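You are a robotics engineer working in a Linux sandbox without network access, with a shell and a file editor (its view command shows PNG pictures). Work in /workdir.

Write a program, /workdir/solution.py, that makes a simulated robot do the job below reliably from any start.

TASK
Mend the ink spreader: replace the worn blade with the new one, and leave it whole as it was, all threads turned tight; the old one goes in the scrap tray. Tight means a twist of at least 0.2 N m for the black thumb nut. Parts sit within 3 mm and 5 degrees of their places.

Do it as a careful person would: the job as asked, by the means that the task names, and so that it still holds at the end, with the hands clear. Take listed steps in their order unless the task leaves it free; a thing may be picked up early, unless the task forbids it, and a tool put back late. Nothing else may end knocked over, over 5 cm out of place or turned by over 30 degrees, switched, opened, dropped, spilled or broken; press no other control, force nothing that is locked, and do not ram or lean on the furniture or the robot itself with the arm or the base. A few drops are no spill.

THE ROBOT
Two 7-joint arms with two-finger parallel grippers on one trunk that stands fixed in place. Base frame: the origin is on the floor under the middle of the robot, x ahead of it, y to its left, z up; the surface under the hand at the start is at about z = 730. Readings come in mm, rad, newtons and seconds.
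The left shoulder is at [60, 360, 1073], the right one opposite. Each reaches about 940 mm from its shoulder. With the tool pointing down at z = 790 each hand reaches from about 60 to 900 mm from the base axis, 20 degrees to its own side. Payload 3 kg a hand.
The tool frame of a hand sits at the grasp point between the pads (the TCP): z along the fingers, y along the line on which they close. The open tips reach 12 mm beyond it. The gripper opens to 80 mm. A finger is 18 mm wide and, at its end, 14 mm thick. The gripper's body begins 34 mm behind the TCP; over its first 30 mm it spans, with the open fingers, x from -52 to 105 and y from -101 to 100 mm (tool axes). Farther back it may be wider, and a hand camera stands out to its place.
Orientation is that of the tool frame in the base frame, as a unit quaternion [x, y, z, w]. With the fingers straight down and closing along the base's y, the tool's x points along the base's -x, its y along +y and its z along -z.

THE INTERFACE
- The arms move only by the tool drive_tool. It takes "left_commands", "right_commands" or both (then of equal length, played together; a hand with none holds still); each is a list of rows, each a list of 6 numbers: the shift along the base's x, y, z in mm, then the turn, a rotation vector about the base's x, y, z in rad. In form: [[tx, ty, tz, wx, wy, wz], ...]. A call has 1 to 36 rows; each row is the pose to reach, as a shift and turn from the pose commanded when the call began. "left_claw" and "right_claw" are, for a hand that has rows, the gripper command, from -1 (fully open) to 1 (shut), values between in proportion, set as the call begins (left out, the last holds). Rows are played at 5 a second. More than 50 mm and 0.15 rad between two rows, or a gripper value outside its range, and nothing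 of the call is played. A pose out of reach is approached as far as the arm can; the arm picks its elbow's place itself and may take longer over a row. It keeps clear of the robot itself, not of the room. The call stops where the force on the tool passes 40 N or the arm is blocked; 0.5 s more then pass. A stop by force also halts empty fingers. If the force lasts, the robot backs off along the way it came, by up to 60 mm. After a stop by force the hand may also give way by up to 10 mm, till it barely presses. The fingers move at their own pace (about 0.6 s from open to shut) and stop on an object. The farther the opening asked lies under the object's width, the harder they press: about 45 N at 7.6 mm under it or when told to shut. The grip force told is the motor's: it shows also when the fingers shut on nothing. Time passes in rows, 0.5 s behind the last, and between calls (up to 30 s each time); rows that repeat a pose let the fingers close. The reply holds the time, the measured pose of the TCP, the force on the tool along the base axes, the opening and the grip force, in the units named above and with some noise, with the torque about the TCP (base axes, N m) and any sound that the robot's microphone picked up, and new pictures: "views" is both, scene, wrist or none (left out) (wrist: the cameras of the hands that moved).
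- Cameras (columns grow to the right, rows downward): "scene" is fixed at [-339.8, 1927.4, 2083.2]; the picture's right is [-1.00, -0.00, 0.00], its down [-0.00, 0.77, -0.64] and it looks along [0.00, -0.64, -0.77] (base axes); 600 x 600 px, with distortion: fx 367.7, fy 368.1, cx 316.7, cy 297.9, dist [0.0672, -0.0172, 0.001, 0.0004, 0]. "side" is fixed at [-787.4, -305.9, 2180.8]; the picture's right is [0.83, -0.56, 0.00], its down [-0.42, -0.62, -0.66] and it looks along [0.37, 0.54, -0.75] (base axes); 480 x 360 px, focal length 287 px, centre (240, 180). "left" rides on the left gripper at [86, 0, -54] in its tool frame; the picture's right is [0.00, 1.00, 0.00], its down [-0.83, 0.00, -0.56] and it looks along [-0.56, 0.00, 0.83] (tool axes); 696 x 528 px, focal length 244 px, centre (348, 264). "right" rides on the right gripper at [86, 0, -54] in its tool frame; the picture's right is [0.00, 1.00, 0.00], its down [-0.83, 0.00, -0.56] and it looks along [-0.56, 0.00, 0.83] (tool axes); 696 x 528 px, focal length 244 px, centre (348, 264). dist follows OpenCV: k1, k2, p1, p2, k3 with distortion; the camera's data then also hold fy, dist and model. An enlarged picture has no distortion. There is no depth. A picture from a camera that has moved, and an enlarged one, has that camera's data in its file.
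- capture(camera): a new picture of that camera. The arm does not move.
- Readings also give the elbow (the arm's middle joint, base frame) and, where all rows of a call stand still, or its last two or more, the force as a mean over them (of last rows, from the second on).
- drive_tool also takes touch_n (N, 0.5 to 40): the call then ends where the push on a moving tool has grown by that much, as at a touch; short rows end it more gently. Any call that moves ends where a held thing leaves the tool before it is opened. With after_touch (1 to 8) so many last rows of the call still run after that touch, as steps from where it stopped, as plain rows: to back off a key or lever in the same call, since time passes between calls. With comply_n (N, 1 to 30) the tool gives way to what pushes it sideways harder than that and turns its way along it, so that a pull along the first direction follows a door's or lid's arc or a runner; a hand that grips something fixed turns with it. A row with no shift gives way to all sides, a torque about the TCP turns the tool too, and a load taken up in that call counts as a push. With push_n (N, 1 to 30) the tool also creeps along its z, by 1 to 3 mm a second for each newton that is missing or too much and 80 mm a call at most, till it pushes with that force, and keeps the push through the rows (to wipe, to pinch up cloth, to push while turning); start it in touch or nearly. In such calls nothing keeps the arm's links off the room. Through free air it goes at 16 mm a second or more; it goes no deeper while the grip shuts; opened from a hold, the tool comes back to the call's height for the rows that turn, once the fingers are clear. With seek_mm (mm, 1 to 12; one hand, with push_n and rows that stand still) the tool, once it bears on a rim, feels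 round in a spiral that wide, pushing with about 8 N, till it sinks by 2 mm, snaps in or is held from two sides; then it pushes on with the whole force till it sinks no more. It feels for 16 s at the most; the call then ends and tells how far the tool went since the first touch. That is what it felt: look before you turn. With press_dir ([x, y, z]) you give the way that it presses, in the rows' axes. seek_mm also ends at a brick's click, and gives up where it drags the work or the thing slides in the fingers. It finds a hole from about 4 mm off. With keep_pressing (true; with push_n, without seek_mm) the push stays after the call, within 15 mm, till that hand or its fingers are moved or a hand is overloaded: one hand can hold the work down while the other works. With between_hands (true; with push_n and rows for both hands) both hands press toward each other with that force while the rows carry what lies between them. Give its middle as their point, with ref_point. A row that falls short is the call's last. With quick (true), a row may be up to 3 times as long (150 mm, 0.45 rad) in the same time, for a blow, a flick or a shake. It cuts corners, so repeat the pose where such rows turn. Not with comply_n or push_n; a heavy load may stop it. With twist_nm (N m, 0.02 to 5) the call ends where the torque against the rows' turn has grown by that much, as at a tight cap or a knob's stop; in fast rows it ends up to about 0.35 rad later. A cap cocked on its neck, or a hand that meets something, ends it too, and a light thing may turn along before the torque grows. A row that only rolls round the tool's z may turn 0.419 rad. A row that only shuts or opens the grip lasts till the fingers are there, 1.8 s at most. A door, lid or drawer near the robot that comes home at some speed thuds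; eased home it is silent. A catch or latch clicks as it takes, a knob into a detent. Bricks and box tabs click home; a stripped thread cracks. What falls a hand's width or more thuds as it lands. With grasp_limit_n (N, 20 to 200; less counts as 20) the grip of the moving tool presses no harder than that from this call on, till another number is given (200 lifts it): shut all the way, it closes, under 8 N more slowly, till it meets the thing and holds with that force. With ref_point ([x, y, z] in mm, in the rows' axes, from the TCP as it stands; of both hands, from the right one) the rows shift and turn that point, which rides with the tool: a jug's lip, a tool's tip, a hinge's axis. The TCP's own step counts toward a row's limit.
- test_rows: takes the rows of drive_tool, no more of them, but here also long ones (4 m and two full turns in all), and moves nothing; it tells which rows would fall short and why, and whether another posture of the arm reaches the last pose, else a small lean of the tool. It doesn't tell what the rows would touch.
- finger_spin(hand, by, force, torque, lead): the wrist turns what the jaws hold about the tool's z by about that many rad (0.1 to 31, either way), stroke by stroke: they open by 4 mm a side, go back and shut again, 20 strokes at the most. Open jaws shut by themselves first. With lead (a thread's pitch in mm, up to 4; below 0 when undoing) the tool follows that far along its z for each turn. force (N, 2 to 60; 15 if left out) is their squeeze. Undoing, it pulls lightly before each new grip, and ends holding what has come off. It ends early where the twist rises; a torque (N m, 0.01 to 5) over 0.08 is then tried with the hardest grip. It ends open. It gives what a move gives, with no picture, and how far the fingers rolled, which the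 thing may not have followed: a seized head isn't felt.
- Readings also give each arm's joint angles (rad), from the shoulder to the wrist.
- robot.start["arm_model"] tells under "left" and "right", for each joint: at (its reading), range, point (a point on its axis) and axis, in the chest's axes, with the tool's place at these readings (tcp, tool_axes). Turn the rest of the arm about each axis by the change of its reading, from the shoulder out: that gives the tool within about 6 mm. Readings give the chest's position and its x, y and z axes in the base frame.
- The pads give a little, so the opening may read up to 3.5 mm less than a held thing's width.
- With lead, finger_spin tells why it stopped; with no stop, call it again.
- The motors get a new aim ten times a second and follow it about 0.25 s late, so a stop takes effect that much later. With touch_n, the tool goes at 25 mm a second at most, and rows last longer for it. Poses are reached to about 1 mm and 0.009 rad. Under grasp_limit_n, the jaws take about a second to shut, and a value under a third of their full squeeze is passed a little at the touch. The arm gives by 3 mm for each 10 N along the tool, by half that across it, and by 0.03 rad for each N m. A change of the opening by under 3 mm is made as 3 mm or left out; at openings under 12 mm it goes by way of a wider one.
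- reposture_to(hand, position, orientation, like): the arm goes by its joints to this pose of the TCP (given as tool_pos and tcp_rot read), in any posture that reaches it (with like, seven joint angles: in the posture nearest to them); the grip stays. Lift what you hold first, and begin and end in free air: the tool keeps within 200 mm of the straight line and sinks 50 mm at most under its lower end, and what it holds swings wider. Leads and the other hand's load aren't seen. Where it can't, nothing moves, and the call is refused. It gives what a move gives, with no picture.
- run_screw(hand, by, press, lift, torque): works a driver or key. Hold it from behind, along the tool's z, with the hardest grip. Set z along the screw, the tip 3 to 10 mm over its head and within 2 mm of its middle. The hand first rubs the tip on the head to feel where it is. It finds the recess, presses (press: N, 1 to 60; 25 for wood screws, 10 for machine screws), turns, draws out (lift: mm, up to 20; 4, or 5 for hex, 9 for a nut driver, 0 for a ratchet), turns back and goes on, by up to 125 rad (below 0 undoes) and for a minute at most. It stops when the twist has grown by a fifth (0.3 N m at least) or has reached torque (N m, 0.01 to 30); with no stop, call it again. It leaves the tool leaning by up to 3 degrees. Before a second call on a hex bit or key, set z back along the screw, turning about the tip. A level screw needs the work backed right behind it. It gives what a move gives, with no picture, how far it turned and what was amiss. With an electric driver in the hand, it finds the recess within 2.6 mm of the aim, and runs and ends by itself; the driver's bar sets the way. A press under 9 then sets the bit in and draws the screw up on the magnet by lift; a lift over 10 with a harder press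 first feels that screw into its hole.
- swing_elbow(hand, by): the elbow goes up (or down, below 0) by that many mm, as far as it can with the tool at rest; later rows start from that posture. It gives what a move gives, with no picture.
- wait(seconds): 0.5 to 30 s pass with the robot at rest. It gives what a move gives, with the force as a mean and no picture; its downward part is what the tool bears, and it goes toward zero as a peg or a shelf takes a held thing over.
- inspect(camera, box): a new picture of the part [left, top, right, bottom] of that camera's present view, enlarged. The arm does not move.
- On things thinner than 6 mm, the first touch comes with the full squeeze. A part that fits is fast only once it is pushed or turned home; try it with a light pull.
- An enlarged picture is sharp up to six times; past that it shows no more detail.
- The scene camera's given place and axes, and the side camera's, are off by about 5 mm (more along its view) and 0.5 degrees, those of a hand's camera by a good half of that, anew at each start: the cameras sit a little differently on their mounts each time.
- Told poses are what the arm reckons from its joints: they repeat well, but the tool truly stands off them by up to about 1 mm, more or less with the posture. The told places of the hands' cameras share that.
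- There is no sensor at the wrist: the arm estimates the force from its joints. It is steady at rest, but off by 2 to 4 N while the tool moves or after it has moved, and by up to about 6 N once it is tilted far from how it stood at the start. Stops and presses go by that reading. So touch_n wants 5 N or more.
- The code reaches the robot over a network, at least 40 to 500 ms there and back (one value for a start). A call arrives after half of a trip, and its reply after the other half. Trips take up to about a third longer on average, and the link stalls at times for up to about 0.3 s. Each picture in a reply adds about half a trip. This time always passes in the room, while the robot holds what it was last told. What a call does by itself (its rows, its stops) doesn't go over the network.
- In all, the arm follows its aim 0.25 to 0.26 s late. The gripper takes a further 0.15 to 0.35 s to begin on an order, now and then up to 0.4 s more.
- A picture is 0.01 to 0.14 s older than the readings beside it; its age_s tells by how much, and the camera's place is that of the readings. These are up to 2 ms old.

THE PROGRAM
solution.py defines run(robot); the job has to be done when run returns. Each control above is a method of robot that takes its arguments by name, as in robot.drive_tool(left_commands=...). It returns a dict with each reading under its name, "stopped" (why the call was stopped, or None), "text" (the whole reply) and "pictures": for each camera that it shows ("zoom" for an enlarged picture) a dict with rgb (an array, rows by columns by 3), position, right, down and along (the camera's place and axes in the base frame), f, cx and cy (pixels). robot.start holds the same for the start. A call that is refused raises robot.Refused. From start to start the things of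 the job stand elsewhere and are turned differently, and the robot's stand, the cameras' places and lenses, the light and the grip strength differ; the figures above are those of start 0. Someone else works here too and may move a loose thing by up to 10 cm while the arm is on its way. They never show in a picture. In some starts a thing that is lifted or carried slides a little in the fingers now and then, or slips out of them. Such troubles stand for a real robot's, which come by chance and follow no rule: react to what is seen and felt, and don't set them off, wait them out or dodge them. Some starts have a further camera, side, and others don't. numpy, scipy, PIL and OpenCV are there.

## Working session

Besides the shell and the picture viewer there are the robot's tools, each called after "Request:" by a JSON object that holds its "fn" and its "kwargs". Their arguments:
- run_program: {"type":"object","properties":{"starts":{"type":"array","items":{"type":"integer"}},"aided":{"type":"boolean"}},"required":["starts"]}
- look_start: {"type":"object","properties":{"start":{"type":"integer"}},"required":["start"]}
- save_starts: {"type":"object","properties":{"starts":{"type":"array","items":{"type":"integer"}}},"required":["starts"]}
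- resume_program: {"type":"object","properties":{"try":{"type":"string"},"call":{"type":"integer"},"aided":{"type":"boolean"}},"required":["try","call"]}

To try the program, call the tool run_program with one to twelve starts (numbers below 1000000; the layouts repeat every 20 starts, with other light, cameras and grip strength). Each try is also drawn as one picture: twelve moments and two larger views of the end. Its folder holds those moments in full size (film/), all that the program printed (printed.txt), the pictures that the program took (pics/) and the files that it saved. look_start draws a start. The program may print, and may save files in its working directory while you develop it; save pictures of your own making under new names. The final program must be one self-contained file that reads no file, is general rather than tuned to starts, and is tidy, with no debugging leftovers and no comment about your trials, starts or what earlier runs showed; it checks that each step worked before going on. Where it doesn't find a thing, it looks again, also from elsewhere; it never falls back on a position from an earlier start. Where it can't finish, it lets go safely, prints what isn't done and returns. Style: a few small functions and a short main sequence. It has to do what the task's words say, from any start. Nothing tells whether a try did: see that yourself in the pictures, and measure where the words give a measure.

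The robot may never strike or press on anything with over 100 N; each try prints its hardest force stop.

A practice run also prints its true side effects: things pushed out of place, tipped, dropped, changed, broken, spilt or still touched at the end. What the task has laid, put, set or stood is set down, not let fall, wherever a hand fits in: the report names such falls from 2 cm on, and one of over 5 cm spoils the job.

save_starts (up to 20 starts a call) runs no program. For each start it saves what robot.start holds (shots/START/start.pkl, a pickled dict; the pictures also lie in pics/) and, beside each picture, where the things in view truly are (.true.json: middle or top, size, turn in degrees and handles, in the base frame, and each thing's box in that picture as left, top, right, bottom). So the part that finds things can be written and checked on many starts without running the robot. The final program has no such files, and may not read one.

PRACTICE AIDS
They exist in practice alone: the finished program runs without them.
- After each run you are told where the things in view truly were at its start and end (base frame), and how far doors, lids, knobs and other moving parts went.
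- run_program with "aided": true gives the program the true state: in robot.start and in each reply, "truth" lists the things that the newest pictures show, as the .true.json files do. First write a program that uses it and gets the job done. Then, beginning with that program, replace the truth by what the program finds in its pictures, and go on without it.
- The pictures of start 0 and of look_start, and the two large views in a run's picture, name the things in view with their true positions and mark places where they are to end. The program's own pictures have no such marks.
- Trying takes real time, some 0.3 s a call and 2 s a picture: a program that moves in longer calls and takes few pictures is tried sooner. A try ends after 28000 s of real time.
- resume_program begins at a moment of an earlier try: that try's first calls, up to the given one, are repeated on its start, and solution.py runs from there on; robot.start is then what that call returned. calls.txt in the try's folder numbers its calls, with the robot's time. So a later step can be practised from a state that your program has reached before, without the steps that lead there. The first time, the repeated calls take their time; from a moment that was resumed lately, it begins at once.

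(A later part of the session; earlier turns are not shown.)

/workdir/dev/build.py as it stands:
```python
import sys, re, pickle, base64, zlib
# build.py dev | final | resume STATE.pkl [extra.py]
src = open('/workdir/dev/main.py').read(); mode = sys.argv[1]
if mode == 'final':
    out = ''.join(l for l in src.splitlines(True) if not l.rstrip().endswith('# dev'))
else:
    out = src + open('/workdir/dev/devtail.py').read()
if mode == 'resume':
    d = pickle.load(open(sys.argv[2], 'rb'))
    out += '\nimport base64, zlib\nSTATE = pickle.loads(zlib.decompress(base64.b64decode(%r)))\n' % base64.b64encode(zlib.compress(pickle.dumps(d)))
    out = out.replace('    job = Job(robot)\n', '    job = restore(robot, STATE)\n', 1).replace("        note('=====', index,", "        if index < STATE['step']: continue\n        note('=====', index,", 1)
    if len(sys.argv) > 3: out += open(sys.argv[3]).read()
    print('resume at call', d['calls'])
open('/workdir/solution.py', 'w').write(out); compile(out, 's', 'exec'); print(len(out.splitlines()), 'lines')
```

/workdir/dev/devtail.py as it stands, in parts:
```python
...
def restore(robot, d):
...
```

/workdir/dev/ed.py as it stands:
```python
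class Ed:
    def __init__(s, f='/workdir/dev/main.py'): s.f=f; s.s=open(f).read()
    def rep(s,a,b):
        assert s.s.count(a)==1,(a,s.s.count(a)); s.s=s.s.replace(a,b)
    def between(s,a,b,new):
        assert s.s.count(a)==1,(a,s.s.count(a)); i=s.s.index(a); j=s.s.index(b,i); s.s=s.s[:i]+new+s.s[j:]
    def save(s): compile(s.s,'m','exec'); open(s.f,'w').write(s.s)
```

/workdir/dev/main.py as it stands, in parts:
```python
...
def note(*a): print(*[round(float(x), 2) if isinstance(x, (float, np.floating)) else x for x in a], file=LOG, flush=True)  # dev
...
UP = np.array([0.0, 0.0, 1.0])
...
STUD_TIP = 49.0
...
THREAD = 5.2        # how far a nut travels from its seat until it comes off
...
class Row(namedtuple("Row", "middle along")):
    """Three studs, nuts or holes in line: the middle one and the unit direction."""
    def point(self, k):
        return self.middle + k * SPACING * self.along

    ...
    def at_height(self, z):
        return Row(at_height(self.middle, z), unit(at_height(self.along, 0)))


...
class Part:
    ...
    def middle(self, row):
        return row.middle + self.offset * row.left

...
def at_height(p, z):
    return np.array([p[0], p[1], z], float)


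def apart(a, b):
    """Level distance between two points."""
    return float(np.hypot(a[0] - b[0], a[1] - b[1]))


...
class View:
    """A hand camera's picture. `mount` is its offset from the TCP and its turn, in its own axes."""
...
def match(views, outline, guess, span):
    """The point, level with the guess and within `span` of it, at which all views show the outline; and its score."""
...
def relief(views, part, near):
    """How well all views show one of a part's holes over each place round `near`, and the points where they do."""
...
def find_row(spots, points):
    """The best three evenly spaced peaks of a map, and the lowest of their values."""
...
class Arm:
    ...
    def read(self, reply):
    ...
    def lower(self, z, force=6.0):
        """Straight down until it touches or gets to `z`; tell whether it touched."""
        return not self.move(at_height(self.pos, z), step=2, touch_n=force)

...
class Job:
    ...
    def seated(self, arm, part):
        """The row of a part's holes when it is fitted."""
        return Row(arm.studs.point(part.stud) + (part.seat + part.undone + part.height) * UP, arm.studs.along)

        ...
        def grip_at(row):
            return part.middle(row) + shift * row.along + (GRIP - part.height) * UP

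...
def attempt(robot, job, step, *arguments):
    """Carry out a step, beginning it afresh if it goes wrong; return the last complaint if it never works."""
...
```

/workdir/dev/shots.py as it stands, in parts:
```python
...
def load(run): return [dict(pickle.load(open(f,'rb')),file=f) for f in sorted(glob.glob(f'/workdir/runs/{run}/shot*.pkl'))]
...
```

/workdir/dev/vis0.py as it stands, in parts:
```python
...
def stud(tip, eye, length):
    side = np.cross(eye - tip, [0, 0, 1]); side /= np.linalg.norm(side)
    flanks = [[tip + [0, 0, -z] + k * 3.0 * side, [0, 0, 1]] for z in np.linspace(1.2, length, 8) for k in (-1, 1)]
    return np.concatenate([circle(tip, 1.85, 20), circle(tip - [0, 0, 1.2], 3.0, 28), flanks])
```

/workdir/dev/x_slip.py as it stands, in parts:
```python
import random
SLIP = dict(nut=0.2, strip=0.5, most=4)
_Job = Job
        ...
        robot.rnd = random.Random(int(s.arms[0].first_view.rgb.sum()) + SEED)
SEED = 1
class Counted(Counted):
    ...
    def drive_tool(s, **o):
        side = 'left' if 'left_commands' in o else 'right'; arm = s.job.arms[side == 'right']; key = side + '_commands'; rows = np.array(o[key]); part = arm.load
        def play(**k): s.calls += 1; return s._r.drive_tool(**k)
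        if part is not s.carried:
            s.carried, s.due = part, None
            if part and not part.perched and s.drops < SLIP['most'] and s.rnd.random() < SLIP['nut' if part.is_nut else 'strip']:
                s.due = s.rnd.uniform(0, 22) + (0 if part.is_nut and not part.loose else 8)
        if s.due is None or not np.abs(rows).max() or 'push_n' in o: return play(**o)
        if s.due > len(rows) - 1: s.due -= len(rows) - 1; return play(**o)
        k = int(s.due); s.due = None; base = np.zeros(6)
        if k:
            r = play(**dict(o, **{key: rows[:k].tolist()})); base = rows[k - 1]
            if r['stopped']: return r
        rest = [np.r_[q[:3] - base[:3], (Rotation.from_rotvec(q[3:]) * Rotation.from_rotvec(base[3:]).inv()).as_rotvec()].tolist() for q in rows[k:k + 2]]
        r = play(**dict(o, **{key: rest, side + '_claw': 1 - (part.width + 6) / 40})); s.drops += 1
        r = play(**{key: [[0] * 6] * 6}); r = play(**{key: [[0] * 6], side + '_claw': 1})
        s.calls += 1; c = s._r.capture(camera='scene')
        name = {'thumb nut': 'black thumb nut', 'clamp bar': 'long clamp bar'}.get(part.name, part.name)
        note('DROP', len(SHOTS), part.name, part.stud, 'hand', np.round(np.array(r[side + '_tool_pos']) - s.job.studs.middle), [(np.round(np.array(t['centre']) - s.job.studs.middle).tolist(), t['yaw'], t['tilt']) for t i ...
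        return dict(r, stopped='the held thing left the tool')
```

```bash
cd /workdir/dev; python3 - <<'E'
from ed import Ed
e = Ed()
e.rep('''def shows(view, strip, row):''', '''def find_caught_row(spots, points, stud):
    """The same for a strip that has one of its holes over this stud."""
    here = np.linalg.norm((points - stud)[..., :2], axis=-1) < 1
    return find_row(spots + here, np.where(here[..., None], stud, points))


def shows(view, strip, row):''')
e.rep('''        row, score = find_row(spots, points)
        note('   strip', len(SHOTS), part.name, row, score, [shows(view, part, self.seated(arm, part)) for view in views])  # dev
        if score < 0.5:
            seat = self.seated(arm, part)
''', '''        seat = self.seated(arm, part)
        row, score = find_row(spots, points)
        note('   strip', len(SHOTS), part.name, row, score, [shows(view, part, self.seated(arm, part)) for view in views])  # dev
        if score < 0.5:
            row, score = max((find_caught_row(spots, points, seat.point(k)) for k in part.marks), key=lambda f: f[1])
            note('   caught', row, score)  # dev
        if score < 0.5:
''')
e.rep('''                seat = self.seated(arm, part).middle
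                fitted = apart(row.middle, seat) < 4 and row.middle[2] < seat[2] + 9 and part.undone < THREAD
''', '''                fitted = part.is_fitted(row, self.seated(arm, part))
''')
e.rep('''    def distance(self, row, points, fingers=False):''', '''    def is_fitted(self, row, seat):
        straight = self.undone < THREAD if self.is_nut else abs(row.along @ seat.left) < 0.06
        return straight and apart(row.middle, seat.middle) < 4 and row.middle[2] < seat.middle[2] + 9

    def distance(self, row, points, fingers=False):''')
e.rep('arm.lower(grip_at(row)[2] - 6 * part.perched)', 'arm.lower(grip_at(row)[2] - 13 * part.perched)')
e.rep('TRIES = 5 ', 'TRIES = 8 ')
e.save()
E
cat > t10.py <<'E'
import os, re, glob, pickle, sys, numpy as np
os.chdir('/tmp'); sys.path.insert(0, '/workdir/dev'); import main as M
from multiprocessing import Pool
P = {'worn blade': M.Part("worn blade", 200, 50, 9, seat=24, marks=(-1, 0, 1), offset=13, colour="orange"), 'new blade': M.Part("new blade", 200, 50, 9, seat=24, marks=(-1, 0, 1), offset=13, colour="green"), 'clamp bar': M.Part("clamp bar", 200, 22, 10, seat=33, marks=(-1, 0, 1), colour="grey")}
jobs = []
for d in sorted(glob.glob('/workdir/runs/0[23]*')):
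    if not os.path.exists(d + '/log.txt'): continue
    st = sorted(glob.glob(d + '/state*.pkl'))
    if not st: continue
    for l in open(d + '/log.txt'):
        m = re.match(r'\s+strip (\d+) (\w+ \w+) (.*) ([\d.]+) \[', l)
        if m and os.path.exists(d + '/shot%03d.pkl' % int(m[1])) and os.path.exists(d + '/shot%03d.pkl' % (int(m[1]) - 1)): jobs.append((d, int(m[1]), m[2], float(m[4]), st[-1]))
def f(j):
    d, n, name, sc, st = j
    S = [pickle.load(open(d + '/shot%03d.pkl' % i, 'rb')) for i in (n - 1, n)]
    V = [M.View(s, s['tool'], s['mount']) for s in S]; studs = M.Row(*pickle.load(open(st, 'rb'))['studs'][1:]); part = P[name]
    near = (S[0]['tool'] + S[1]['tool']) / 2 + [30, 0, 0]; near[2] = studs.middle[2] + part.height
    spots, points = M.relief(V, part, near); seat = M.Row(studs.middle + (part.seat + part.height) * M.UP, studs.along)
    r0, s0 = M.find_row(spots, points)
    r, s = max((M.find_caught_row(spots, points, seat.point(k)) for k in part.marks), key=lambda f: f[1])
    return '%s %d %s log %.2f plain %.2f caught %.2f %s %s shows %s' % (d[-12:], n, name, sc, s0, s, r and np.round(r.middle - studs.middle), r and np.round(r.along, 2), [round(float(M.shows(v, part, seat)), 2) for v in V])
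low = [j for j in jobs if j[3] < 0.62]; print(len(jobs), len(low))
with Pool(6) as p:
    for s in p.map(f, low): print(s)
E
python3 t10.py
```

```text
148 45
/029_start35 106 clamp bar log 0.20 plain 0.20 caught 0.20 [-3.  2. 42.] [-0.05  1.   -0.02] shows [0.17, 0.2]
/029_start35 108 clamp bar log 0.16 plain 0.20 caught 0.20 [194. -14.  34.] [ 0.    1.   -0.06] shows [0.17, 0.19]
/029_start35 110 clamp bar log 0.29 plain 0.22 caught 0.22 [201.  -9.  30.] [ 0.    1.   -0.06] shows [0.17, 0.19]
/029_start35 112 clamp bar log 0.23 plain 0.23 caught 0.23 [-235.  -76.   48.] [-0.01 -0.95 -0.31] shows [0.47, 0.49]
/029_start35 114 clamp bar log 0.17 plain 0.17 caught 0.17 [123. 107.  68.] [-0.28 -0.96  0.03] shows [0.46, 0.14]
/029_start35 116 clamp bar log 0.22 plain 0.22 caught 0.22 [  53. -370.    6.] [-1.   -0.01  0.  ] shows [0.64, 0.15]
/029_start35 118 clamp bar log 0.24 plain 0.23 caught 0.23 [-237.  152.   22.] [-0.01 -0.98 -0.18] shows [0.48, 0.21]
/029_start35 120 clamp bar log 0.24 plain 0.24 caught 0.24 [-237. -295.   24.] [0.01 0.96 0.27] shows [0.38, 0.26]
/029_start35 123 clamp bar log 0.22 plain 0.19 caught 0.23 [-3.  2. 42.] [-0.04 -1.   -0.02] shows [0.18, 0.2]
/029_start35 125 clamp bar log 0.23 plain 0.23 caught 0.23 [-4.  2. 42.] [-0.05 -1.   -0.01] shows [0.18, 0.2]
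/029_start35 127 clamp bar log 0.42 plain 0.22 caught 0.22 [202. -70.  42.] [0.   0.92 0.39] shows [0.17, 0.19]
/029_start35 129 clamp bar log 0.24 plain 0.24 caught 0.24 [-235.  -71.   60.] [ 0.   -1.   -0.06] shows [0.42, 0.49]
/029_start35 131 clamp bar log 0.18 plain 0.18 caught 0.18 [136. 103.  56.] [-0.16 -0.98 -0.06] shows [0.45, 0.14]
/029_start35 133 clamp bar log 0.21 plain 0.21 caught 0.21 [  52. -370.    6.] [1. 0. 0.] shows [0.64, 0.14]
/029_start35 135 clamp bar log 0.24 plain 0.24 caught 0.24 [-238.  151.   18.] [-0.01 -0.98 -0.17] shows [0.41, 0.22]
/029_start35 137 clamp bar log 0.24 plain 0.24 caught 0.24 [-237. -296.   27.] [0.01 0.95 0.32] shows [0.3, 0.2]
/029_start35 140 clamp bar log 0.21 plain 0.21 caught 0.22 [-2.  2. 40.] [-0.03 -1.   -0.06] shows [0.18, 0.2]
/029_start35 142 clamp bar log 0.23 plain 0.23 caught 0.24 [ 0.  0. 36.] [ 0.01 -0.99 -0.11] shows [0.18, 0.19]
/029_start35 144 clamp bar log 0.35 plain 0.23 caught 0.23 [201.  -8.  30.] [ 0.    1.   -0.06] shows [0.16, 0.19]
/029_start35 146 clamp bar log 0.23 plain 0.23 caught 0.23 [-235. -114.   46.] [0.01 0.96 0.27] shows [0.49, 0.5]
/029_start35 148 clamp bar log 0.17 plain 0.17 caught 0.17 [172.  65.  42.] [-0.89 -0.33  0.31] shows [0.44, 0.13]
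/029_start35 150 clamp bar log 0.23 plain 0.23 caught 0.23 [  49. -370.    6.] [-1.  0.  0.] shows [0.62, 0.15]
/029_start35 152 clamp bar log 0.24 plain 0.25 caught 0.25 [-238.  150.   14.] [ 0.   -0.99 -0.12] shows [0.35, 0.25]
/029_start35 154 clamp bar log 0.24 plain 0.24 caught 0.24 [-236. -296.   25.] [0.01 0.96 0.29] shows [0.23, 0.3]
/029_start35 157 clamp bar log 0.22 plain 0.22 caught 0.25 [-2.  2. 40.] [-0.03 -1.   -0.06] shows [0.18, 0.2]
/029_start35 159 clamp bar log 0.22 plain 0.20 caught 0.23 [-1.  1. 38.] [-0.01 -1.   -0.09] shows [0.18, 0.19]
/029_start35 161 clamp bar log 0.21 plain 0.23 caught 0.23 [202. -74.  41.] [0.   0.93 0.38] shows [0.18, 0.18]
/029_start35 163 clamp bar log 0.24 plain 0.24 caught 0.24 [-236. -138.   37.] [0.01 0.97 0.23] shows [0.44, 0.5]
/029_start35 165 clamp bar log 0.18 plain 0.18 caught 0.18 [175. 119.  43.] [-0.8   0.51  0.33] shows [0.46, 0.15]
/029_start35 167 clamp bar log 0.22 plain 0.22 caught 0.22 [  49. -370.    6.] [-1.  0.  0.] shows [0.63, 0.14]
/029_start35 169 clamp bar log 0.24 plain 0.24 caught 0.24 [-237.  153.   36.] [-0.02  0.98 -0.21] shows [0.31, 0.23]
/029_start35 171 clamp bar log 0.24 plain 0.24 caught 0.24 [-236. -267.   52.] [0.01 0.96 0.28] shows [0.3, 0.23]
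/029_start50 72 worn blade log 0.27 plain 0.27 caught 0.27 [-24.  80.  45.] [-0.55  0.76 -0.34] shows [0.0, 0.27]
/029_start50 74 worn blade log 0.28 plain 0.29 caught 0.29 [-26.  83.  46.] [-0.5   0.8  -0.32] shows [0.01, 0.27]
/029_start61 126 clamp bar log 0.31 plain 0.31 caught 0.31 [ 198. -104.   35.] [0.04 1.   0.07] shows [1.0, 1.0]
/029_start64 122 clamp bar log 0.49 plain 0.49 caught 0.49 [-39. -55.  12.] [ 0.03 -1.    0.06] shows [0.18, 0.18]
/029_start64 147 clamp bar log 0.36 plain 0.36 caught 0.36 [201.  66.  51.] [ 0.   -0.96 -0.28] shows [1.0, 1.0]
/029_start68 89 new blade log 0.31 plain 0.31 caught 0.33 [ 0. -0. 33.] [0. 1. 0.] shows [1.0, 1.0]
/029_start69 68 new blade log 0.57 plain 0.57 caught 0.57 [ -77. -224.    8.] [ 0.98  0.21 -0.02] shows [0.0, 0.0]
/029_start69 89 new blade log 0.19 plain 0.19 caught 0.22 [-1.  1. 33.] [-0.01 -1.    0.  ] shows [1.0, 1.0]
/029_start69 104 new blade log 0.22 plain 0.22 caught 0.23 [-2.  3. 33.] [ 0.03  1.   -0.06] shows [1.0, 1.0]
/029_start69 119 new blade log 0.22 plain 0.22 caught 0.23 [ 4.  3. 40.] [ 0.06 -0.99  0.11] shows [0.96, 0.96]
/031_start75 68 new blade log 0.59 plain 0.59 caught 0.59 [ -61. -222.    9.] [1.   0.02 0.03] shows [0.0, 0.0]
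/033_start90 88 clamp bar log 0.61 plain 0.62 caught 0.62 [ -86. -159.    8.] [1.   0.01 0.  ] shows [0.16, 0.19]
/033_start92 77 worn blade log 0.27 plain 0.27 caught 0.94 [-26.  -7.  28.] [-0.4   0.91 -0.08] shows [0.55, 0.51]
```

```bash
cd /workdir; cat > dev/x_92.py <<'E'

def _run(robot):
    job = restore(robot, STATE); r = robot.wait(seconds=0.5)
    for a in job.arms: a.read(r)
    arm = min(job.arms, key=lambda a: a.pos[2])
    job.worn.loose = Row(job.studs.middle + 50 * UP, job.studs.along)
    print(attempt(robot, job, job.scrap_worn_blade))
E
python3 dev/build.py resume runs/033_start92/state07.pkl dev/x_92.py
```

```text
resume at call 248
1083 lines
```

Request:
{"fn": "resume_program", "kwargs": {"try": "033_start92", "call": 263}}

```text
start 92: the program ran to its end; ended at 624 s after 76 calls; force stops 0; side effects: none; picture: runs/034_start92/film.png
truly, at the start (base frame, mm): new blade middle [442.0, -76.0, 734.0], turned 93.0 degrees; long clamp bar middle [581.0, 40.0, 768.0], turned -90.0 degrees; black thumb nut middle [581.0, 105.0, 780.0], turned -90.0 degrees; black thumb nut middle [581.0, 40.0, 780.0], turned -90.0 degrees; black thumb nut middle [581.0, -25.0, 780.0], turned -90.0 degrees; worn blade middle [568.0, 40.0, 758.0], turned -90.0 degrees; blade scrap top [531.0, 244.0, 734.0], turned -70.0 degrees; scrap tray middle [531.0, 244.0, 742.0], turned -70.0 degrees; drop block middle [550.0, 490.0, 742.0], turned -100.0 degrees; letter t block middle [655.0, 495.0, 742.0], turned 80.0 degrees; squeegee handle middle [615.0, 40.0, 760.0], turned -90.0 degrees; red lock middle [445.0, 540.0, 740.0], turned -75.0 degrees; squeegee leaflet middle [853.0, 85.0, 863.0], turned -86.0 degrees
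truly, at the end (base frame, mm): new blade middle [442.0, -76.0, 734.0], turned 93.0 degrees; long clamp bar middle [495.0, -197.0, 735.0], turned -90.0 degrees; black thumb nut middle [428.0, 108.0, 737.0], turned -4.0 degrees; black thumb nut middle [393.0, 71.0, 737.0], turned -1.0 degrees; black thumb nut middle [385.0, -17.0, 737.0], turned -109.0 degrees; worn blade middle [530.0, 243.0, 738.0], turned 20.0 degrees; blade scrap top [531.0, 244.0, 734.0], turned -70.0 degrees; scrap tray middle [531.0, 244.0, 742.0], turned -70.0 degrees; squeegee handle middle [614.0, 41.0, 760.0], turned -90.0 degrees; drop block middle [550.0, 490.0, 742.0], turned -100.0 degrees; letter t block middle [655.0, 495.0, 742.0], turned 80.0 degrees; red thumb nut middle [480.0, -535.0, 737.0], turned -90.0 degrees; red lock middle [445.0, 540.0, 740.0], turned -75.0 degrees; red thumb nut middle [545.0, -535.0, 737.0], turned -90.0 degrees; squeegee leaflet middle [853.0, 85.0, 863.0], turned -86.0 degrees; corner guide middle [495.0, -610.0, 738.0], turned 4.0 degrees
None
```

Request:
{"fn": "resume_program", "kwargs": {"try": "033_start92", "call": 298}}

```text
start 92: the program ran to its end; ended at 986 s after 265 calls; force stops 0; side effects: none; picture: runs/035_start92/film.png
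truly, at the start (base frame, mm): new blade middle [442.0, -76.0, 734.0], turned 93.0 degrees; long clamp bar middle [581.0, 40.0, 768.0], turned -90.0 degrees; black thumb nut middle [581.0, 105.0, 780.0], turned -90.0 degrees; black thumb nut middle [581.0, 40.0, 780.0], turned -90.0 degrees; black thumb nut middle [581.0, -25.0, 780.0], turned -90.0 degrees; worn blade middle [568.0, 40.0, 758.0], turned -90.0 degrees; blade scrap top [531.0, 244.0, 734.0], turned -70.0 degrees; scrap tray middle [531.0, 244.0, 742.0], turned -70.0 degrees; drop block middle [550.0, 490.0, 742.0], turned -100.0 degrees; letter t block middle [655.0, 495.0, 742.0], turned 80.0 degrees; squeegee handle middle [615.0, 40.0, 760.0], turned -90.0 degrees; red lock middle [445.0, 540.0, 740.0], turned -75.0 degrees; squeegee leaflet middle [853.0, 85.0, 863.0], turned -86.0 degrees
truly, at the end (base frame, mm): new blade middle [442.0, -76.0, 734.0], turned 93.0 degrees; long clamp bar middle [495.0, -197.0, 735.0], turned -90.0 degrees; black thumb nut middle [428.0, 108.0, 737.0], turned -4.0 degrees; black thumb nut middle [393.0, 71.0, 737.0], turned -1.0 degrees; black thumb nut middle [385.0, -17.0, 737.0], turned -109.0 degrees; worn blade middle [531.0, 243.0, 738.0], turned 20.0 degrees; blade scrap top [530.0, 243.0, 734.0], turned -70.0 degrees; scrap tray middle [530.0, 243.0, 742.0], turned -70.0 degrees; squeegee handle middle [614.0, 39.0, 760.0], turned -90.0 degrees; drop block middle [550.0, 490.0, 742.0], turned -100.0 degrees; letter t block middle [655.0, 495.0, 742.0], turned 80.0 degrees; red thumb nut middle [480.0, -535.0, 737.0], turned -90.0 degrees; red lock middle [445.0, 540.0, 740.0], turned -75.0 degrees; red thumb nut middle [545.0, -535.0, 737.0],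 turned -90.0 degrees; squeegee leaflet middle [853.0, 85.0, 863.0], turned -86.0 degrees; corner guide middle [495.0, -610.0, 738.0], turned 4.0 degrees
retry: scrap_worn_blade the worn blade is not where it should be
retry: scrap_worn_blade the worn blade is not where it should be
retry: scrap_worn_blade the worn blade is not where it should be
retry: scrap_worn_blade the hand does not hold the worn blade
None
```

```bash
cd /workdir; cut -c1-240 runs/034_start92/log.txt; echo; cut -c1-240 runs/035_start92/log.txt
```

```text
    oblong 64 scrap tray [531.  243.5 754.8] 20.0 0.94
   found  
   ends [250.3   62.31] [779.3 779.3]
   strip 66 worn blade Row(middle=array([577.06,  41.42, 782.8 ]), along=array([-0.02, -1.  ,  0.03])) 0.7 [np.float32(0.74746805), np.float32(0.7402348)]
   found  perched
    match 67 hole_outline [575.55 -23.53 784.81] [1.9  2.74] 0.41 
    match 68 hole_outline [577.06  41.42 782.8 ] [0.61 0.85] 0.62 
    match 69 hole_outline [578.57 106.37 780.79] [-0.2  -0.26] 0.73 
   measure worn blade [ 1.02 -0.31 -1.59] [-1.14  0.03  0.57] 0.13
    settle 4 [ 0.06 -0.09 -0.2 ] [-0.06 -0.08 -0.  ]
  at grip l t 546.9 [565.2  17.5 775.2] yaw -90.3 w 64.0 0.1 F [0.9 0.7 0.1] Tz 0.14 q [ 0.5  0.1  2.  -0.9]  
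  lifted l t 551.1 [564.8  17.4 804.9] yaw -90.2 w 48.8 39.2 F [ 1.7 -0.1 -2.1] Tz -0.26 q [ 0.4  0.1  2.  -0.9]  
  parked l t 559.4 [413.1 350.6 747.2] yaw -90.1 w 48.8 38.8 F [ 0.4 -1.1  0.5] Tz 0.04 q [ 0.   0.   2.8 -1.5] stopped in row 7 (left hand): TOUCH 
   strip 71 worn blade Row(middle=array([429.5 , 374.49, 738.8 ]), along=array([ 0.02,  1.  , -0.03])) 0.91 [np.float32(0.0), np.float32(0.010055933)]
   found  
    match 72 hole_outline [428.   309.51 738.8 ] [ 1.02 -0.44] 0.9 
    match 73 hole_outline [429.5  374.49 738.8 ] [-0.47 -0.15] 0.86 
    match 74 hole_outline [431.   439.47 738.8 ] [-1.84  0.15] 0.79 
   measure worn blade [-0.44 -0.01  0.04] [-1.41  0.02 -0.04] 0.15
    settle 7 [0.34 0.1  0.3 ] [-0.03  0.32  0.08]
  at grip l t 598.2 [415.4 374.3 745.6] yaw -90.2 w 63.6 0.0 F [ 0.7 -0.5  0.3] Tz 0.06 q [-0.  -0.   2.8 -1.6]  
    match 75 hole_outline [428.97 309.48 738.88] [ 0.04 -0.53] 0.91 
    match 76 hole_outline [429.06 374.48 738.84] [-0.03 -0.2 ] 0.87 
    match 77 hole_outline [429.15 439.48 738.8 ] [-0.03  0.2 ] 0.76 
   measure worn blade [-0.03  0.07  0.05] [-0.   -0.   -0.04] 0.14
  lifted l t 606.5 [415.8 374.5 775.5] yaw -90.2 w 49.5 38.8 F [-0.2 -0.1 -1.5] Tz -0.1 q [-0.1  0.   2.8 -1.6]  
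  in tray l t 617.9 [531.4 243.8 749.7] yaw 20.1 w 49.5 39.3 F [ 0.  -1.5 -0.7] Tz 0.1 q [ 0.4 -0.1  2.4  0.4] stopped in row 19 (left hand): TOUCH 
   walls [1. 1.]

    oblong 64 scrap tray [530.  242.5 754.8] 20.0 0.94
   found  
   ends [249.7   61.71] [779.3 779.3]
   strip 66 worn blade Row(middle=array([553.56,  33.42, 764.8 ]), along=array([ 0.37, -0.9 ,  0.22])) 0.26 [np.float32(0.6774058), np.float32(0.5726238)]
   caught Row(middle=array([555.38,  33.49, 756.8 ]), along=array([-0.4 ,  0.91, -0.09])) 1.0
  rake l t 596.6 [529.3  40.2 773.7] yaw -0.3 w 0.0 30.1 F [ 0.8 -0.7  1.1] Tz 0.03 q [ 0.7 -0.1  2.1  0.5] stopped in row 9 (left hand): TOUCH 
  raked l t 613.2 [469.9  40.  817.6] yaw 0.2 w 0.0 30.0 F [ 1.5 -0.4 -1.1] Tz -0.02 q [ 0.7 -0.1  2.3  0.6]  
   strip 68 worn blade Row(middle=array([554.06,  33.92, 763.8 ]), along=array([ 0.37, -0.9 ,  0.23])) 0.26 [np.float32(0.57704884), np.float32(0.53423345)]
   caught Row(middle=array([555.38,  33.99, 755.8 ]), along=array([-0.4 ,  0.91, -0.11])) 1.01
   found  perched
    match 69 hole_outline [581.31 -25.2  762.83] [-7.09 -4.11] 0.06 
    match 70 hole_outline [555.38  33.99 755.8 ] [ 2.68 -5.45] 0.17 
    match 71 hole_outline [529.45  93.17 748.77] [-0.35 -1.98] 0.68 
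TROUBLE the worn blade is not where it should be
    oblong 73 scrap tray [530.  242.5 754.8] 20.0 0.94
   found  
   ends [257.16  58.74] [766.62 744.98]
   strip 75 worn blade Row(middle=array([553.97,  33.27, 764.8 ]), along=array([ 0.38, -0.9 ,  0.22])) 0.23 [np.float32(0.7042134), np.float32(0.63852584)]
   caught Row(middle=array([555.33,  33.41, 756.8 ]), along=array([-0.4 ,  0.91, -0.09])) 0.91
  rake l t 670.2 [530.4  28.5 774.9] yaw -0.1 w 0.0 30.7 F [-1.2 -0.5  0.5] Tz -0.05 q [0.6 0.  2.1 0.6] stopped in row 8 (left hand): TOUCH 
  raked l t 686.6 [470.1  29.2 817.5] yaw -0.1 w 0.0 30.4 F [ 0.9 -2.1  0.3] Tz -0.17 q [0.6 0.  2.3 0.7]  
   strip 77 worn blade Row(middle=array([553.47,  33.77, 764.8 ]), along=array([ 0.37, -0.9 ,  0.24])) 0.22 [np.float32(0.6995085), np.float32(0.63882846)]
   caught Row(middle=array([555.33,  33.91, 755.8 ]), along=array([-0.4 ,  0.91, -0.11])) 0.91
   found  perched
    match 78 hole_outline [581.33 -25.25 762.84] [-6.45 -5.66] 0.05 
    match 79 hole_outline [555.33  33.91 755.8 ] [ 5.37 -5.16] 0.17 
    match 80 hole_outline [529.34  93.07 748.76] [-0.29 -2.01] 0.67 
TROUBLE the worn blade is not where it should be
    oblong 82 scrap tray [530.  242.5 754.8] 20.0 0.94
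   found  
   ends [257.22  58.82] [766.62 744.98]
   strip 84 worn blade Row(middle=array([551.93,  34.68, 766.8 ]), along=array([ 0.35, -0.9 ,  0.28])) 0.21 [np.float32(0.68497753), np.float32(0.6190162)]
   caught Row(middle=array([555.32,  33.87, 755.8 ]), along=array([-0.4 ,  0.91, -0.11])) 0.89
  rake l t 743.4 [530.2  29.3 774.8] yaw -0.3 w 0.0 30.3 F [ 0.6 -0.5  0.7] Tz 0.02 q [0.5 0.1 2.1 0.7] stopped in row 8 (left hand): TOUCH 
  raked l t 759.8 [470.2  29.2 818. ] yaw 0.1 w 0.0 30.4 F [ 0.1 -2.1  0.1] Tz -0.09 q [0.5 0.2 2.3 0.8]  
   strip 86 worn blade Row(middle=array([553.93,  33.18, 763.8 ]), along=array([ 0.37, -0.9 ,  0.23])) 0.21 [np.float32(0.70135355), np.float32(0.6232572)]
   caught Row(middle=array([555.32,  33.87, 755.8 ]), along=array([-0.4 ,  0.91, -0.11])) 0.86
   found  perched
    match 87 hole_outline [581.34 -25.28 762.84] [-6.88 -4.55] 0.05 
    match 88 hole_outline [555.32  33.87 755.8 ] [ 2.19 -5.05] 0.17 
    match 89 hole_outline [529.29  93.01 748.76] [-0.47 -1.87] 0.67 
TROUBLE the worn blade is not where it should be
    oblong 91 scrap tray [530.  242.5 754.8] 20.0 0.94
   found  
   ends [257.26  58.86] [766.63 744.97]
   strip 93 worn blade Row(middle=array([552.42,  34.13, 765.8 ]), along=array([ 0.35, -0.9 ,  0.26])) 0.2 [np.float32(0.697146), np.float32(0.64409393)]
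   caught Row(middle=array([555.31,  33.84, 755.8 ]), along=array([-0.4 ,  0.91, -0.11])) 0.89
  rake l t 817.1 [530.7  28.3 774.8] yaw -0.3 w 0.0 30.0 F [ 2.3  0.6 -0.1] Tz 0.09 q [0.4 0.2 2.1 0.8] stopped in row 9 (left hand): TOUCH 
  raked l t 833.6 [470.2  29.5 817.9] yaw 0.2 w 0.0 29.8 F [ 1.2 -0.4  1.3] Tz -0.13 q [0.4 0.2 2.3 0.8]  
   strip 95 worn blade Row(middle=array([552.92,  32.63, 766.8 ]), along=array([ 0.4 , -0.9 ,  0.19])) 0.2 [np.float32(0.7005946), np.float32(0.6437129)]
   caught Row(middle=array([554.31,  32.84, 758.8 ]), along=array([-0.42,  0.9 , -0.06])) 0.91
   found  perched
    match 96 hole_outline [581.68 -25.98 762.87] [-6.8   4.87] 0.05 
    match 97 hole_outline [554.31  32.84 758.8 ] [ 2.77 -5.1 ] 0.61 
    match 98 hole_outline [526.94  91.66 754.73] [-0.15  1.72] 0.72 
   measure worn blade [-2.5   3.06  6.7 ] [ 0.94  0.12 -3.24] 0.13
    settle 7 [-0.09 -0.14  0.6 ] [0.08 0.05 0.04]
  at grip l t 866.4 [529.9  51.7 766.6] yaw -65.9 w 64.0 0.1 F [ 0.4 -0.8  0.7] Tz 0.06 q [ 0.2  0.3  2.2 -0.3] stopped in row 16 (left hand): TOUCH 
TROUBLE the hand does not hold the worn blade
    oblong 100 scrap tray [531.  242.5 754.8] 20.0 0.94
   found  
   ends [258.04  59.18] [765.06 752.54]
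   strip 102 worn blade Row(middle=array([534.52,  18.86, 762.8 ]), along=array([ 0.67, -0.7 ,  0.25])) 0.2 [np.float32(0.5161134), np.float32(0.41239294)]
   caught Row(middle=array([535.86,  19.7 , 754.8 ]), along=array([-0.71,  0.7 , -0.12])) 0.95
   found  perched
    match 103 hole_outline [581.81 -25.55 762.91] [7.3 7.3] 0.09 
    match 104 hole_outline [535.86  19.7  754.8 ] [ 5.31 -5.13] 0.57 
    match 105 hole_outline [489.91  64.96 746.69] [-0.44  0.12] 0.71 
   measure worn blade [-3.08  1.34  6.62] [ 0.52 -0.06 -2.79] 0.13
    settle 7 [-0.24  0.08  0.2 ] [ 0.18  0.07 -0.37]
  at grip l t 912.5 [507.4  28.5 750.5] yaw -44.5 w 64.0 0.0 F [-0.2 -0.6 -0.4] Tz 0.07 q [0.3 0.3 2.2 0.3]  
  lifted l t 916.7 [507.5  28.6 780.3] yaw -44.5 w 49.5 38.5 F [ 0.8 -0.8 -0.4] Tz -0.18 q [0.2 0.3 2.2 0.3]  
  parked l t 926.3 [409.7 397.9 742.2] yaw -89.8 w 49.5 38.6 F [-0.5  0.  -0.2] Tz -0.08 q [-0.6  0.2  2.7 -0.8] stopped in row 10 (left hand): TOUCH 
   strip 107 worn blade Row(middle=array([423.5 , 369.99, 737.8 ]), along=array([-0.01, -1.  ,  0.02])) 0.92 [np.float32(0.0), np.float32(0.22936927)]
   found  
    match 108 hole_outline [423.   304.99 738.8 ] [-1.6  -0.79] 0.89 
    match 109 hole_outline [423.5  369.99 738.8 ] [-1.98 -0.32] 0.87 
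    match 110 hole_outline [424.   434.99 738.8 ] [-2.33 -0.06] 0.81 
   measure worn blade [-1.99 -0.21  0.04] [-0.34  0.   -0.05] 0.21
    settle 3 [-0.21  0.09 -0.1 ] [0.03 0.24 0.19]
  at grip l t 960.3 [408.7 369.6 745.7] yaw -90.3 w 64.0 0.1 F [ 0.8 -1.9  0.1] Tz 0.04 q [-0.6  0.3  2.7 -0.7]  
    match 111 hole_outline [421.36 304.78 738.9 ] [ 0.23 -0.43] 0.91 
    match 112 hole_outline [421.51 369.78 738.84] [0.1 0. ] 0.88 
    match 113 hole_outline [421.67 434.77 738.79] [0.07 0.27] 0.78 
   measure worn blade [0.11 0.17 0.04] [-0.05  0.   -0.04] 0.14
  lifted l t 968.7 [408.9 369.6 775. ] yaw -90.3 w 49.5 39.2 F [ 0.6 -2.5 -2.7] Tz -0.2 q [-0.8  0.5  2.8 -0.9]  
  in tray l t 980.0 [532.3 243.3 749.7] yaw 20.0 w 49.5 38.6 F [ 1.6  0.3 -0.1] Tz 0.18 q [-0.1  0.3  2.4  1. ] stopped in row 20 (left hand): TOUCH 
   walls [1. 1.]
```

```bash
cd /workdir/dev; python3 - <<'E'
from ed import Ed
e = Ed()
e.rep('''        if score < 0.5:
            row, score = max((find_caught_row(spots, points, seat.point(k)) for k in part.marks), key=lambda f: f[1])
''', '''        if score < 0.5:
            studs = seat.at_height((seat.middle[2] + arm.bench + STUD_TIP) / 2)
            row, score = max((find_caught_row(spots, points, studs.point(k)) for k in part.marks), key=lambda f: f[1])
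''')
e.rep('self.studs.along) > 0.9\n', 'self.studs.along) > 0.95\n')
e.save()
E
cd ..; python3 dev/build.py resume runs/033_start92/state07.pkl dev/x_92.py
```

```text
resume at call 248
1084 lines
```

Request:
{"fn": "resume_program", "kwargs": {"try": "033_start92", "call": 298}}

```text
start 92: the program ran to its end; ended at 722 s after 111 calls; force stops 0; side effects: none; picture: runs/036_start92/film.png
truly, at the start (base frame, mm): new blade middle [442.0, -76.0, 734.0], turned 93.0 degrees; long clamp bar middle [581.0, 40.0, 768.0], turned -90.0 degrees; black thumb nut middle [581.0, 105.0, 780.0], turned -90.0 degrees; black thumb nut middle [581.0, 40.0, 780.0], turned -90.0 degrees; black thumb nut middle [581.0, -25.0, 780.0], turned -90.0 degrees; worn blade middle [568.0, 40.0, 758.0], turned -90.0 degrees; blade scrap top [531.0, 244.0, 734.0], turned -70.0 degrees; scrap tray middle [531.0, 244.0, 742.0], turned -70.0 degrees; drop block middle [550.0, 490.0, 742.0], turned -100.0 degrees; letter t block middle [655.0, 495.0, 742.0], turned 80.0 degrees; squeegee handle middle [615.0, 40.0, 760.0], turned -90.0 degrees; red lock middle [445.0, 540.0, 740.0], turned -75.0 degrees; squeegee leaflet middle [853.0, 85.0, 863.0], turned -86.0 degrees
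truly, at the end (base frame, mm): new blade middle [442.0, -76.0, 734.0], turned 93.0 degrees; long clamp bar middle [495.0, -197.0, 735.0], turned -90.0 degrees; black thumb nut middle [428.0, 108.0, 737.0], turned -4.0 degrees; black thumb nut middle [393.0, 71.0, 737.0], turned -1.0 degrees; black thumb nut middle [385.0, -17.0, 737.0], turned -109.0 degrees; worn blade middle [531.0, 243.0, 738.0], turned 20.0 degrees; blade scrap top [531.0, 243.0, 734.0], turned -70.0 degrees; scrap tray middle [531.0, 243.0, 742.0], turned -70.0 degrees; squeegee handle middle [615.0, 39.0, 760.0], turned -90.0 degrees; drop block middle [550.0, 490.0, 742.0], turned -100.0 degrees; letter t block middle [655.0, 495.0, 742.0], turned 80.0 degrees; red thumb nut middle [480.0, -535.0, 737.0], turned -90.0 degrees; red lock middle [445.0, 540.0, 740.0], turned -75.0 degrees; red thumb nut middle [545.0, -535.0, 737.0], turned -90.0 degrees; squeegee leaflet middle [853.0, 85.0, 863.0], turned -86.0 degrees; corner guide middle [495.0, -610.0, 738.0], turned 4.0 degrees
retry: scrap_worn_blade the hand does not hold the worn blade
None
```

```bash
cd /workdir; cut -c1-240 runs/036_start92/log.txt | head -30
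```

```text
    oblong 64 scrap tray [530.  242.5 754.8] 20.0 0.94
   found  
   ends [249.7   61.71] [779.3 779.3]
   strip 66 worn blade Row(middle=array([554.06,  33.92, 763.8 ]), along=array([ 0.37, -0.9 ,  0.23])) 0.3 [np.float32(0.6628598), np.float32(0.57563406)]
   caught Row(middle=array([555.38,  33.99, 759.8 ]), along=array([-0.4 ,  0.9 , -0.17])) 1.0
   found  perched
    match 67 hole_outline [581.09 -24.7  770.75] [-4.67 -1.17] 0.05 
    match 68 hole_outline [555.38  33.99 759.8 ] [ 2.13 -6.91] 0.61 
    match 69 hole_outline [529.67  92.67 748.85] [-0.29 -1.46] 0.65 
   measure worn blade [-2.01  0.24  4.72] [ 0.54 -0.16 -1.95] 0.09
    settle 6 [-0.23  0.1   0.2 ] [-0.13  0.2   0.12]
  at grip l t 600.6 [532.7  50.6 767.2] yaw -66.9 w 64.0 0.0 F [ 1.6 -0.5  1.8] Tz 0.04 q [ 0.3  0.2  2.2 -0.7] stopped in row 16 (left hand): TOUCH 
TROUBLE the hand does not hold the worn blade
    oblong 71 scrap tray [531.  243.5 754.8] 20.0 0.94
   found  
   ends [256.91  60.18] [776.65 742.95]
   strip 73 worn blade Row(middle=array([534.47,  19.27, 762.8 ]), along=array([ 0.66, -0.7 ,  0.28])) 0.28 [np.float32(0.2951775), np.float32(0.40857616)]
   caught Row(middle=array([536.33,  19.91, 757.8 ]), along=array([-0.69,  0.69, -0.2 ])) 0.97
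   found  perched
    match 74 hole_outline [581.36 -25.11 770.85] [6.89 5.65] 0.1 
    match 75 hole_outline [536.33  19.91 757.8 ] [ 4.32 -5.22] 0.57 
    match 76 hole_outline [491.31  64.93 744.75] [-0.06 -1.02] 0.68 
   measure worn blade [-2.38  0.06  4.59] [ 0.51 -0.01 -1.68] 0.09
    settle 6 [0.12 0.05 0.3 ] [ 0.07 -0.2  -0.21]
  at grip l t 644.1 [508.8  28.  752.1] yaw -45.1 w 64.0 0.0 F [ 0.6 -1.2 -0.9] Tz 0.11 q [0.5 0.1 2.3 0. ] stopped in row 22 (left hand): TOUCH 
  lifted l t 648.3 [508.4  27.4 782.1] yaw -45.1 w 49.5 38.9 F [-0.8 -1.4 -3. ] Tz -0.12 q [0.4 0.2 2.3 0. ]  
  parked l t 657.8 [412.2 399.4 742.3] yaw -89.7 w 49.5 38.9 F [1.3 0.8 0.5] Tz 0.05 q [-0.3  0.   2.7 -1.1] stopped in row 11 (left hand): TOUCH 
   strip 78 worn blade Row(middle=array([426.5 , 373.49, 736.8 ]), along=array([ 0.02, -1.  ,  0.  ])) 0.94 [np.float32(0.08085406), np.float32(0.0)]
   found  
    match 79 hole_outline [427.98 308.51 738.8 ] [-2.07 -0.76] 0.89 
```

```bash
cd /workdir; for r in runs/0*; do [ -f $r/log.txt ] || continue; grep -q "^DROP" $r/log.txt && continue; grep -q "slipped out" $r/log.txt && { echo "== $r"; grep -B3 "slipped out" $r/log.txt | cut -c1-170; }; done 2>/dev/null | tail -70
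```

```text
== runs/033_start92
   found  
    settle 0 [-0.04 -0.16  0.  ] [ 0.16 -0.16 -0.04]
  at grip l t 500.1 [568.4  39.9 769.6] yaw -90.0 w 63.6 0.0 F [ 1.  -1.5  0.3] Tz 0.0 q [ 0.6  0.   2.  -1. ]  
TROUBLE the worn blade slipped out of the hand
```

```bash
cd /workdir; ls runs | awk -F_ '{print $1}' | uniq -c | tr '\n' ' '; grep -l "slip\|left the tool\|leaves" runs/*/log.txt runs/*/printed.txt 2>/dev/null | tr '\n' ' '; for r in runs/01* runs/02*; do [ -f $r/log.txt ] || continue; grep -q "^DROP" $r/log.txt && continue; grep -H -i "TROUBLE.*\(slip\|fell\|lost\|drop\)" $r/log.txt | cut -c1-170; done 2>/dev/null | tail -30
```

```text
      1 002       1 003       1 004       3 005       8 006       2 007       1 008       1 009       1 010       1 011       1 012       1 013       1 014       1 015       1 016       4 017       1 018       1 019      12 020      12 021       1 022       1 023       1 024      10 025       8 026       1 027       1 028      10 029       1 030      12 031       1 032      12 033       1 034       1 035       1 036 runs/020_start29/log.txt runs/021_start36/log.txt runs/021_start50/log.txt runs/025_start62/log.txt runs/026_start60/log.txt runs/026_start61/log.txt runs/026_start62/log.txt runs/026_start63/log.txt runs/026_start64/log.txt runs/026_start65/log.txt runs/026_start66/log.txt runs/026_start67/log.txt runs/029_start31/log.txt runs/029_start34/log.txt runs/029_start35/log.txt runs/029_start50/log.txt runs/029_start60/log.txt runs/029_start61/log.txt runs/029_start64/log.txt runs/029_start67/log.txt runs/029_start68/log.txt runs/029_start69/log.txt runs/033_start92/log.txt runs/026_start60/printed.txt runs/029_start31/printed.txt runs/029_start34/printed.txt runs/029_start35/printed.txt runs/029_start50/printed.txt runs/029_start60/printed.txt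 runs/029_start61/printed.txt runs/029_start64/printed.txt runs/029_start67/printed.txt runs/029_start68/printed.txt runs/029_start69/printed.txt runs/033_start92/printed.txt 
```

```bash
cd /workdir; for r in 020_start29 021_start36 021_start50; do echo "== $r"; grep -B4 -m1 "slip\|left the tool\|leaves" runs/$r/log.txt | cut -c1-220; done; df -h /workdir | tail -1; du -sh runs
```

```text
== 020_start29
  parked r t 496.5 [500.7 -60.7 744.6] yaw 0.0 w 26.6 44.5 F [ 0.5 -0.4  1.2] Tz 0.02 q [0.3 0.2 2.2 0.8] stopped in row 11 (right hand): TOUCH 
===== 6 taking the clamp bar off calls 241
    settle 0 [0.16 0.02 0.  ] [ 0.16 -0.16  0.03]
  at grip r t 508.7 [580.6 -60.3 778.3] yaw 89.8 w 36.5 0.0 F [-0.1  0.1  1. ] Tz -0.02 q [ 0.   0.5  2.  -0.7]  
  lifted r t 512.6 [581.2 -60.3 807.9] yaw 89.8 w 0.0 35.7 F [0.4 0.2 1.5] Tz -0.07 q [-0.   0.5  2.  -0.7] stopped in row 9 (right hand): the held thing left the tool 
== 021_start36
    match 59 hole_outline [ 564.44 -227.09  738.7 ] [-0.1  0.2] 0.85 
    match 60 hole_outline [ 626.05 -206.37  738.7 ] [0.37 0.3 ] 0.9 
   measure new blade [-0.23  0.17  0.04] [ 0.01 -0.02  0.04] 0.15
  lifted r t 560.6 [ 560.6 -215.1  775.5] yaw 18.5 w 49.7 44.2 F [-1.1  1.1 -0.3] Tz -0.2 q [0.1 0.2 2.3 0.1]  
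   STOP r t 562.1 [ 560.2 -214.6  817.9] yaw 18.5 w 39.4 0.0 F [-1.2 -0.8 -0.2] Tz -0.18 q [0.1 0.2 2.3 0.1] stopped in row 4 (right hand): the held thing left the tool 
== 021_start50
    match 59 hole_outline [454.29  20.69 739.1 ] [0.17 0.23] 0.87 
    match 60 hole_outline [449.45 -44.13 739.1 ] [0.23 0.54] 0.92 
   measure new blade [ 0.14  0.09 -0.03] [ 0.03 -0.   -0.03] 0.12
  lifted r t 607.9 [466.8  19.7 775.3] yaw 265.5 w 49.5 38.9 F [ 1.  -0.1 -3.1] Tz -0.13 q [-0.3  1.   2.1 -3.2]  
   STOP r t 609.8 [467.3  19.  818.2] yaw 265.2 w 12.0 0.1 F [ 2.   0.1 -1.2] Tz -0.06 q [-0.3  1.1  2.1 -3.2] stopped in row 1 (right hand): the held thing left the tool 
/dev/vda        252G   17G   65G  20% /
15G	runs
```

```bash
cd /workdir; sed -e 's/SLIP = dict(nut=0.2, strip=0.5, most=4)/SLIP = dict(nut=0.2, strip=0.6, most=5)/' -e 's/s.due = s.rnd.uniform(0, 22) + (0 if part.is_nut and not part.loose else 8)/s.due = s.rnd.uniform(0, 4) if part.is_nut and not part.loose else s.rnd.uniform(5, 13)/' -e 's/^SEED = 1/SEED = 2/' dev/x_slip.py > dev/x_slip2.py; diff dev/x_slip.py dev/x_slip2.py; cp dev/main.py dev/main_v6.py; python3 dev/build.py dev; cat dev/x_slip2.py >> solution.py; rm -rf runs/00[2-9]_*/shot*.pkl runs/01*/shot*.pkl
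```

```text
3c3
< SLIP = dict(nut=0.2, strip=0.5, most=4)
---
> SLIP = dict(nut=0.2, strip=0.6, most=5)
9c9
< SEED = 1
---
> SEED = 2
18c18
<                 s.due = s.rnd.uniform(0, 22) + (0 if part.is_nut and not part.loose else 8)
---
>                 s.due = s.rnd.uniform(0, 4) if part.is_nut and not part.loose else s.rnd.uniform(5, 13)
1073 lines
```

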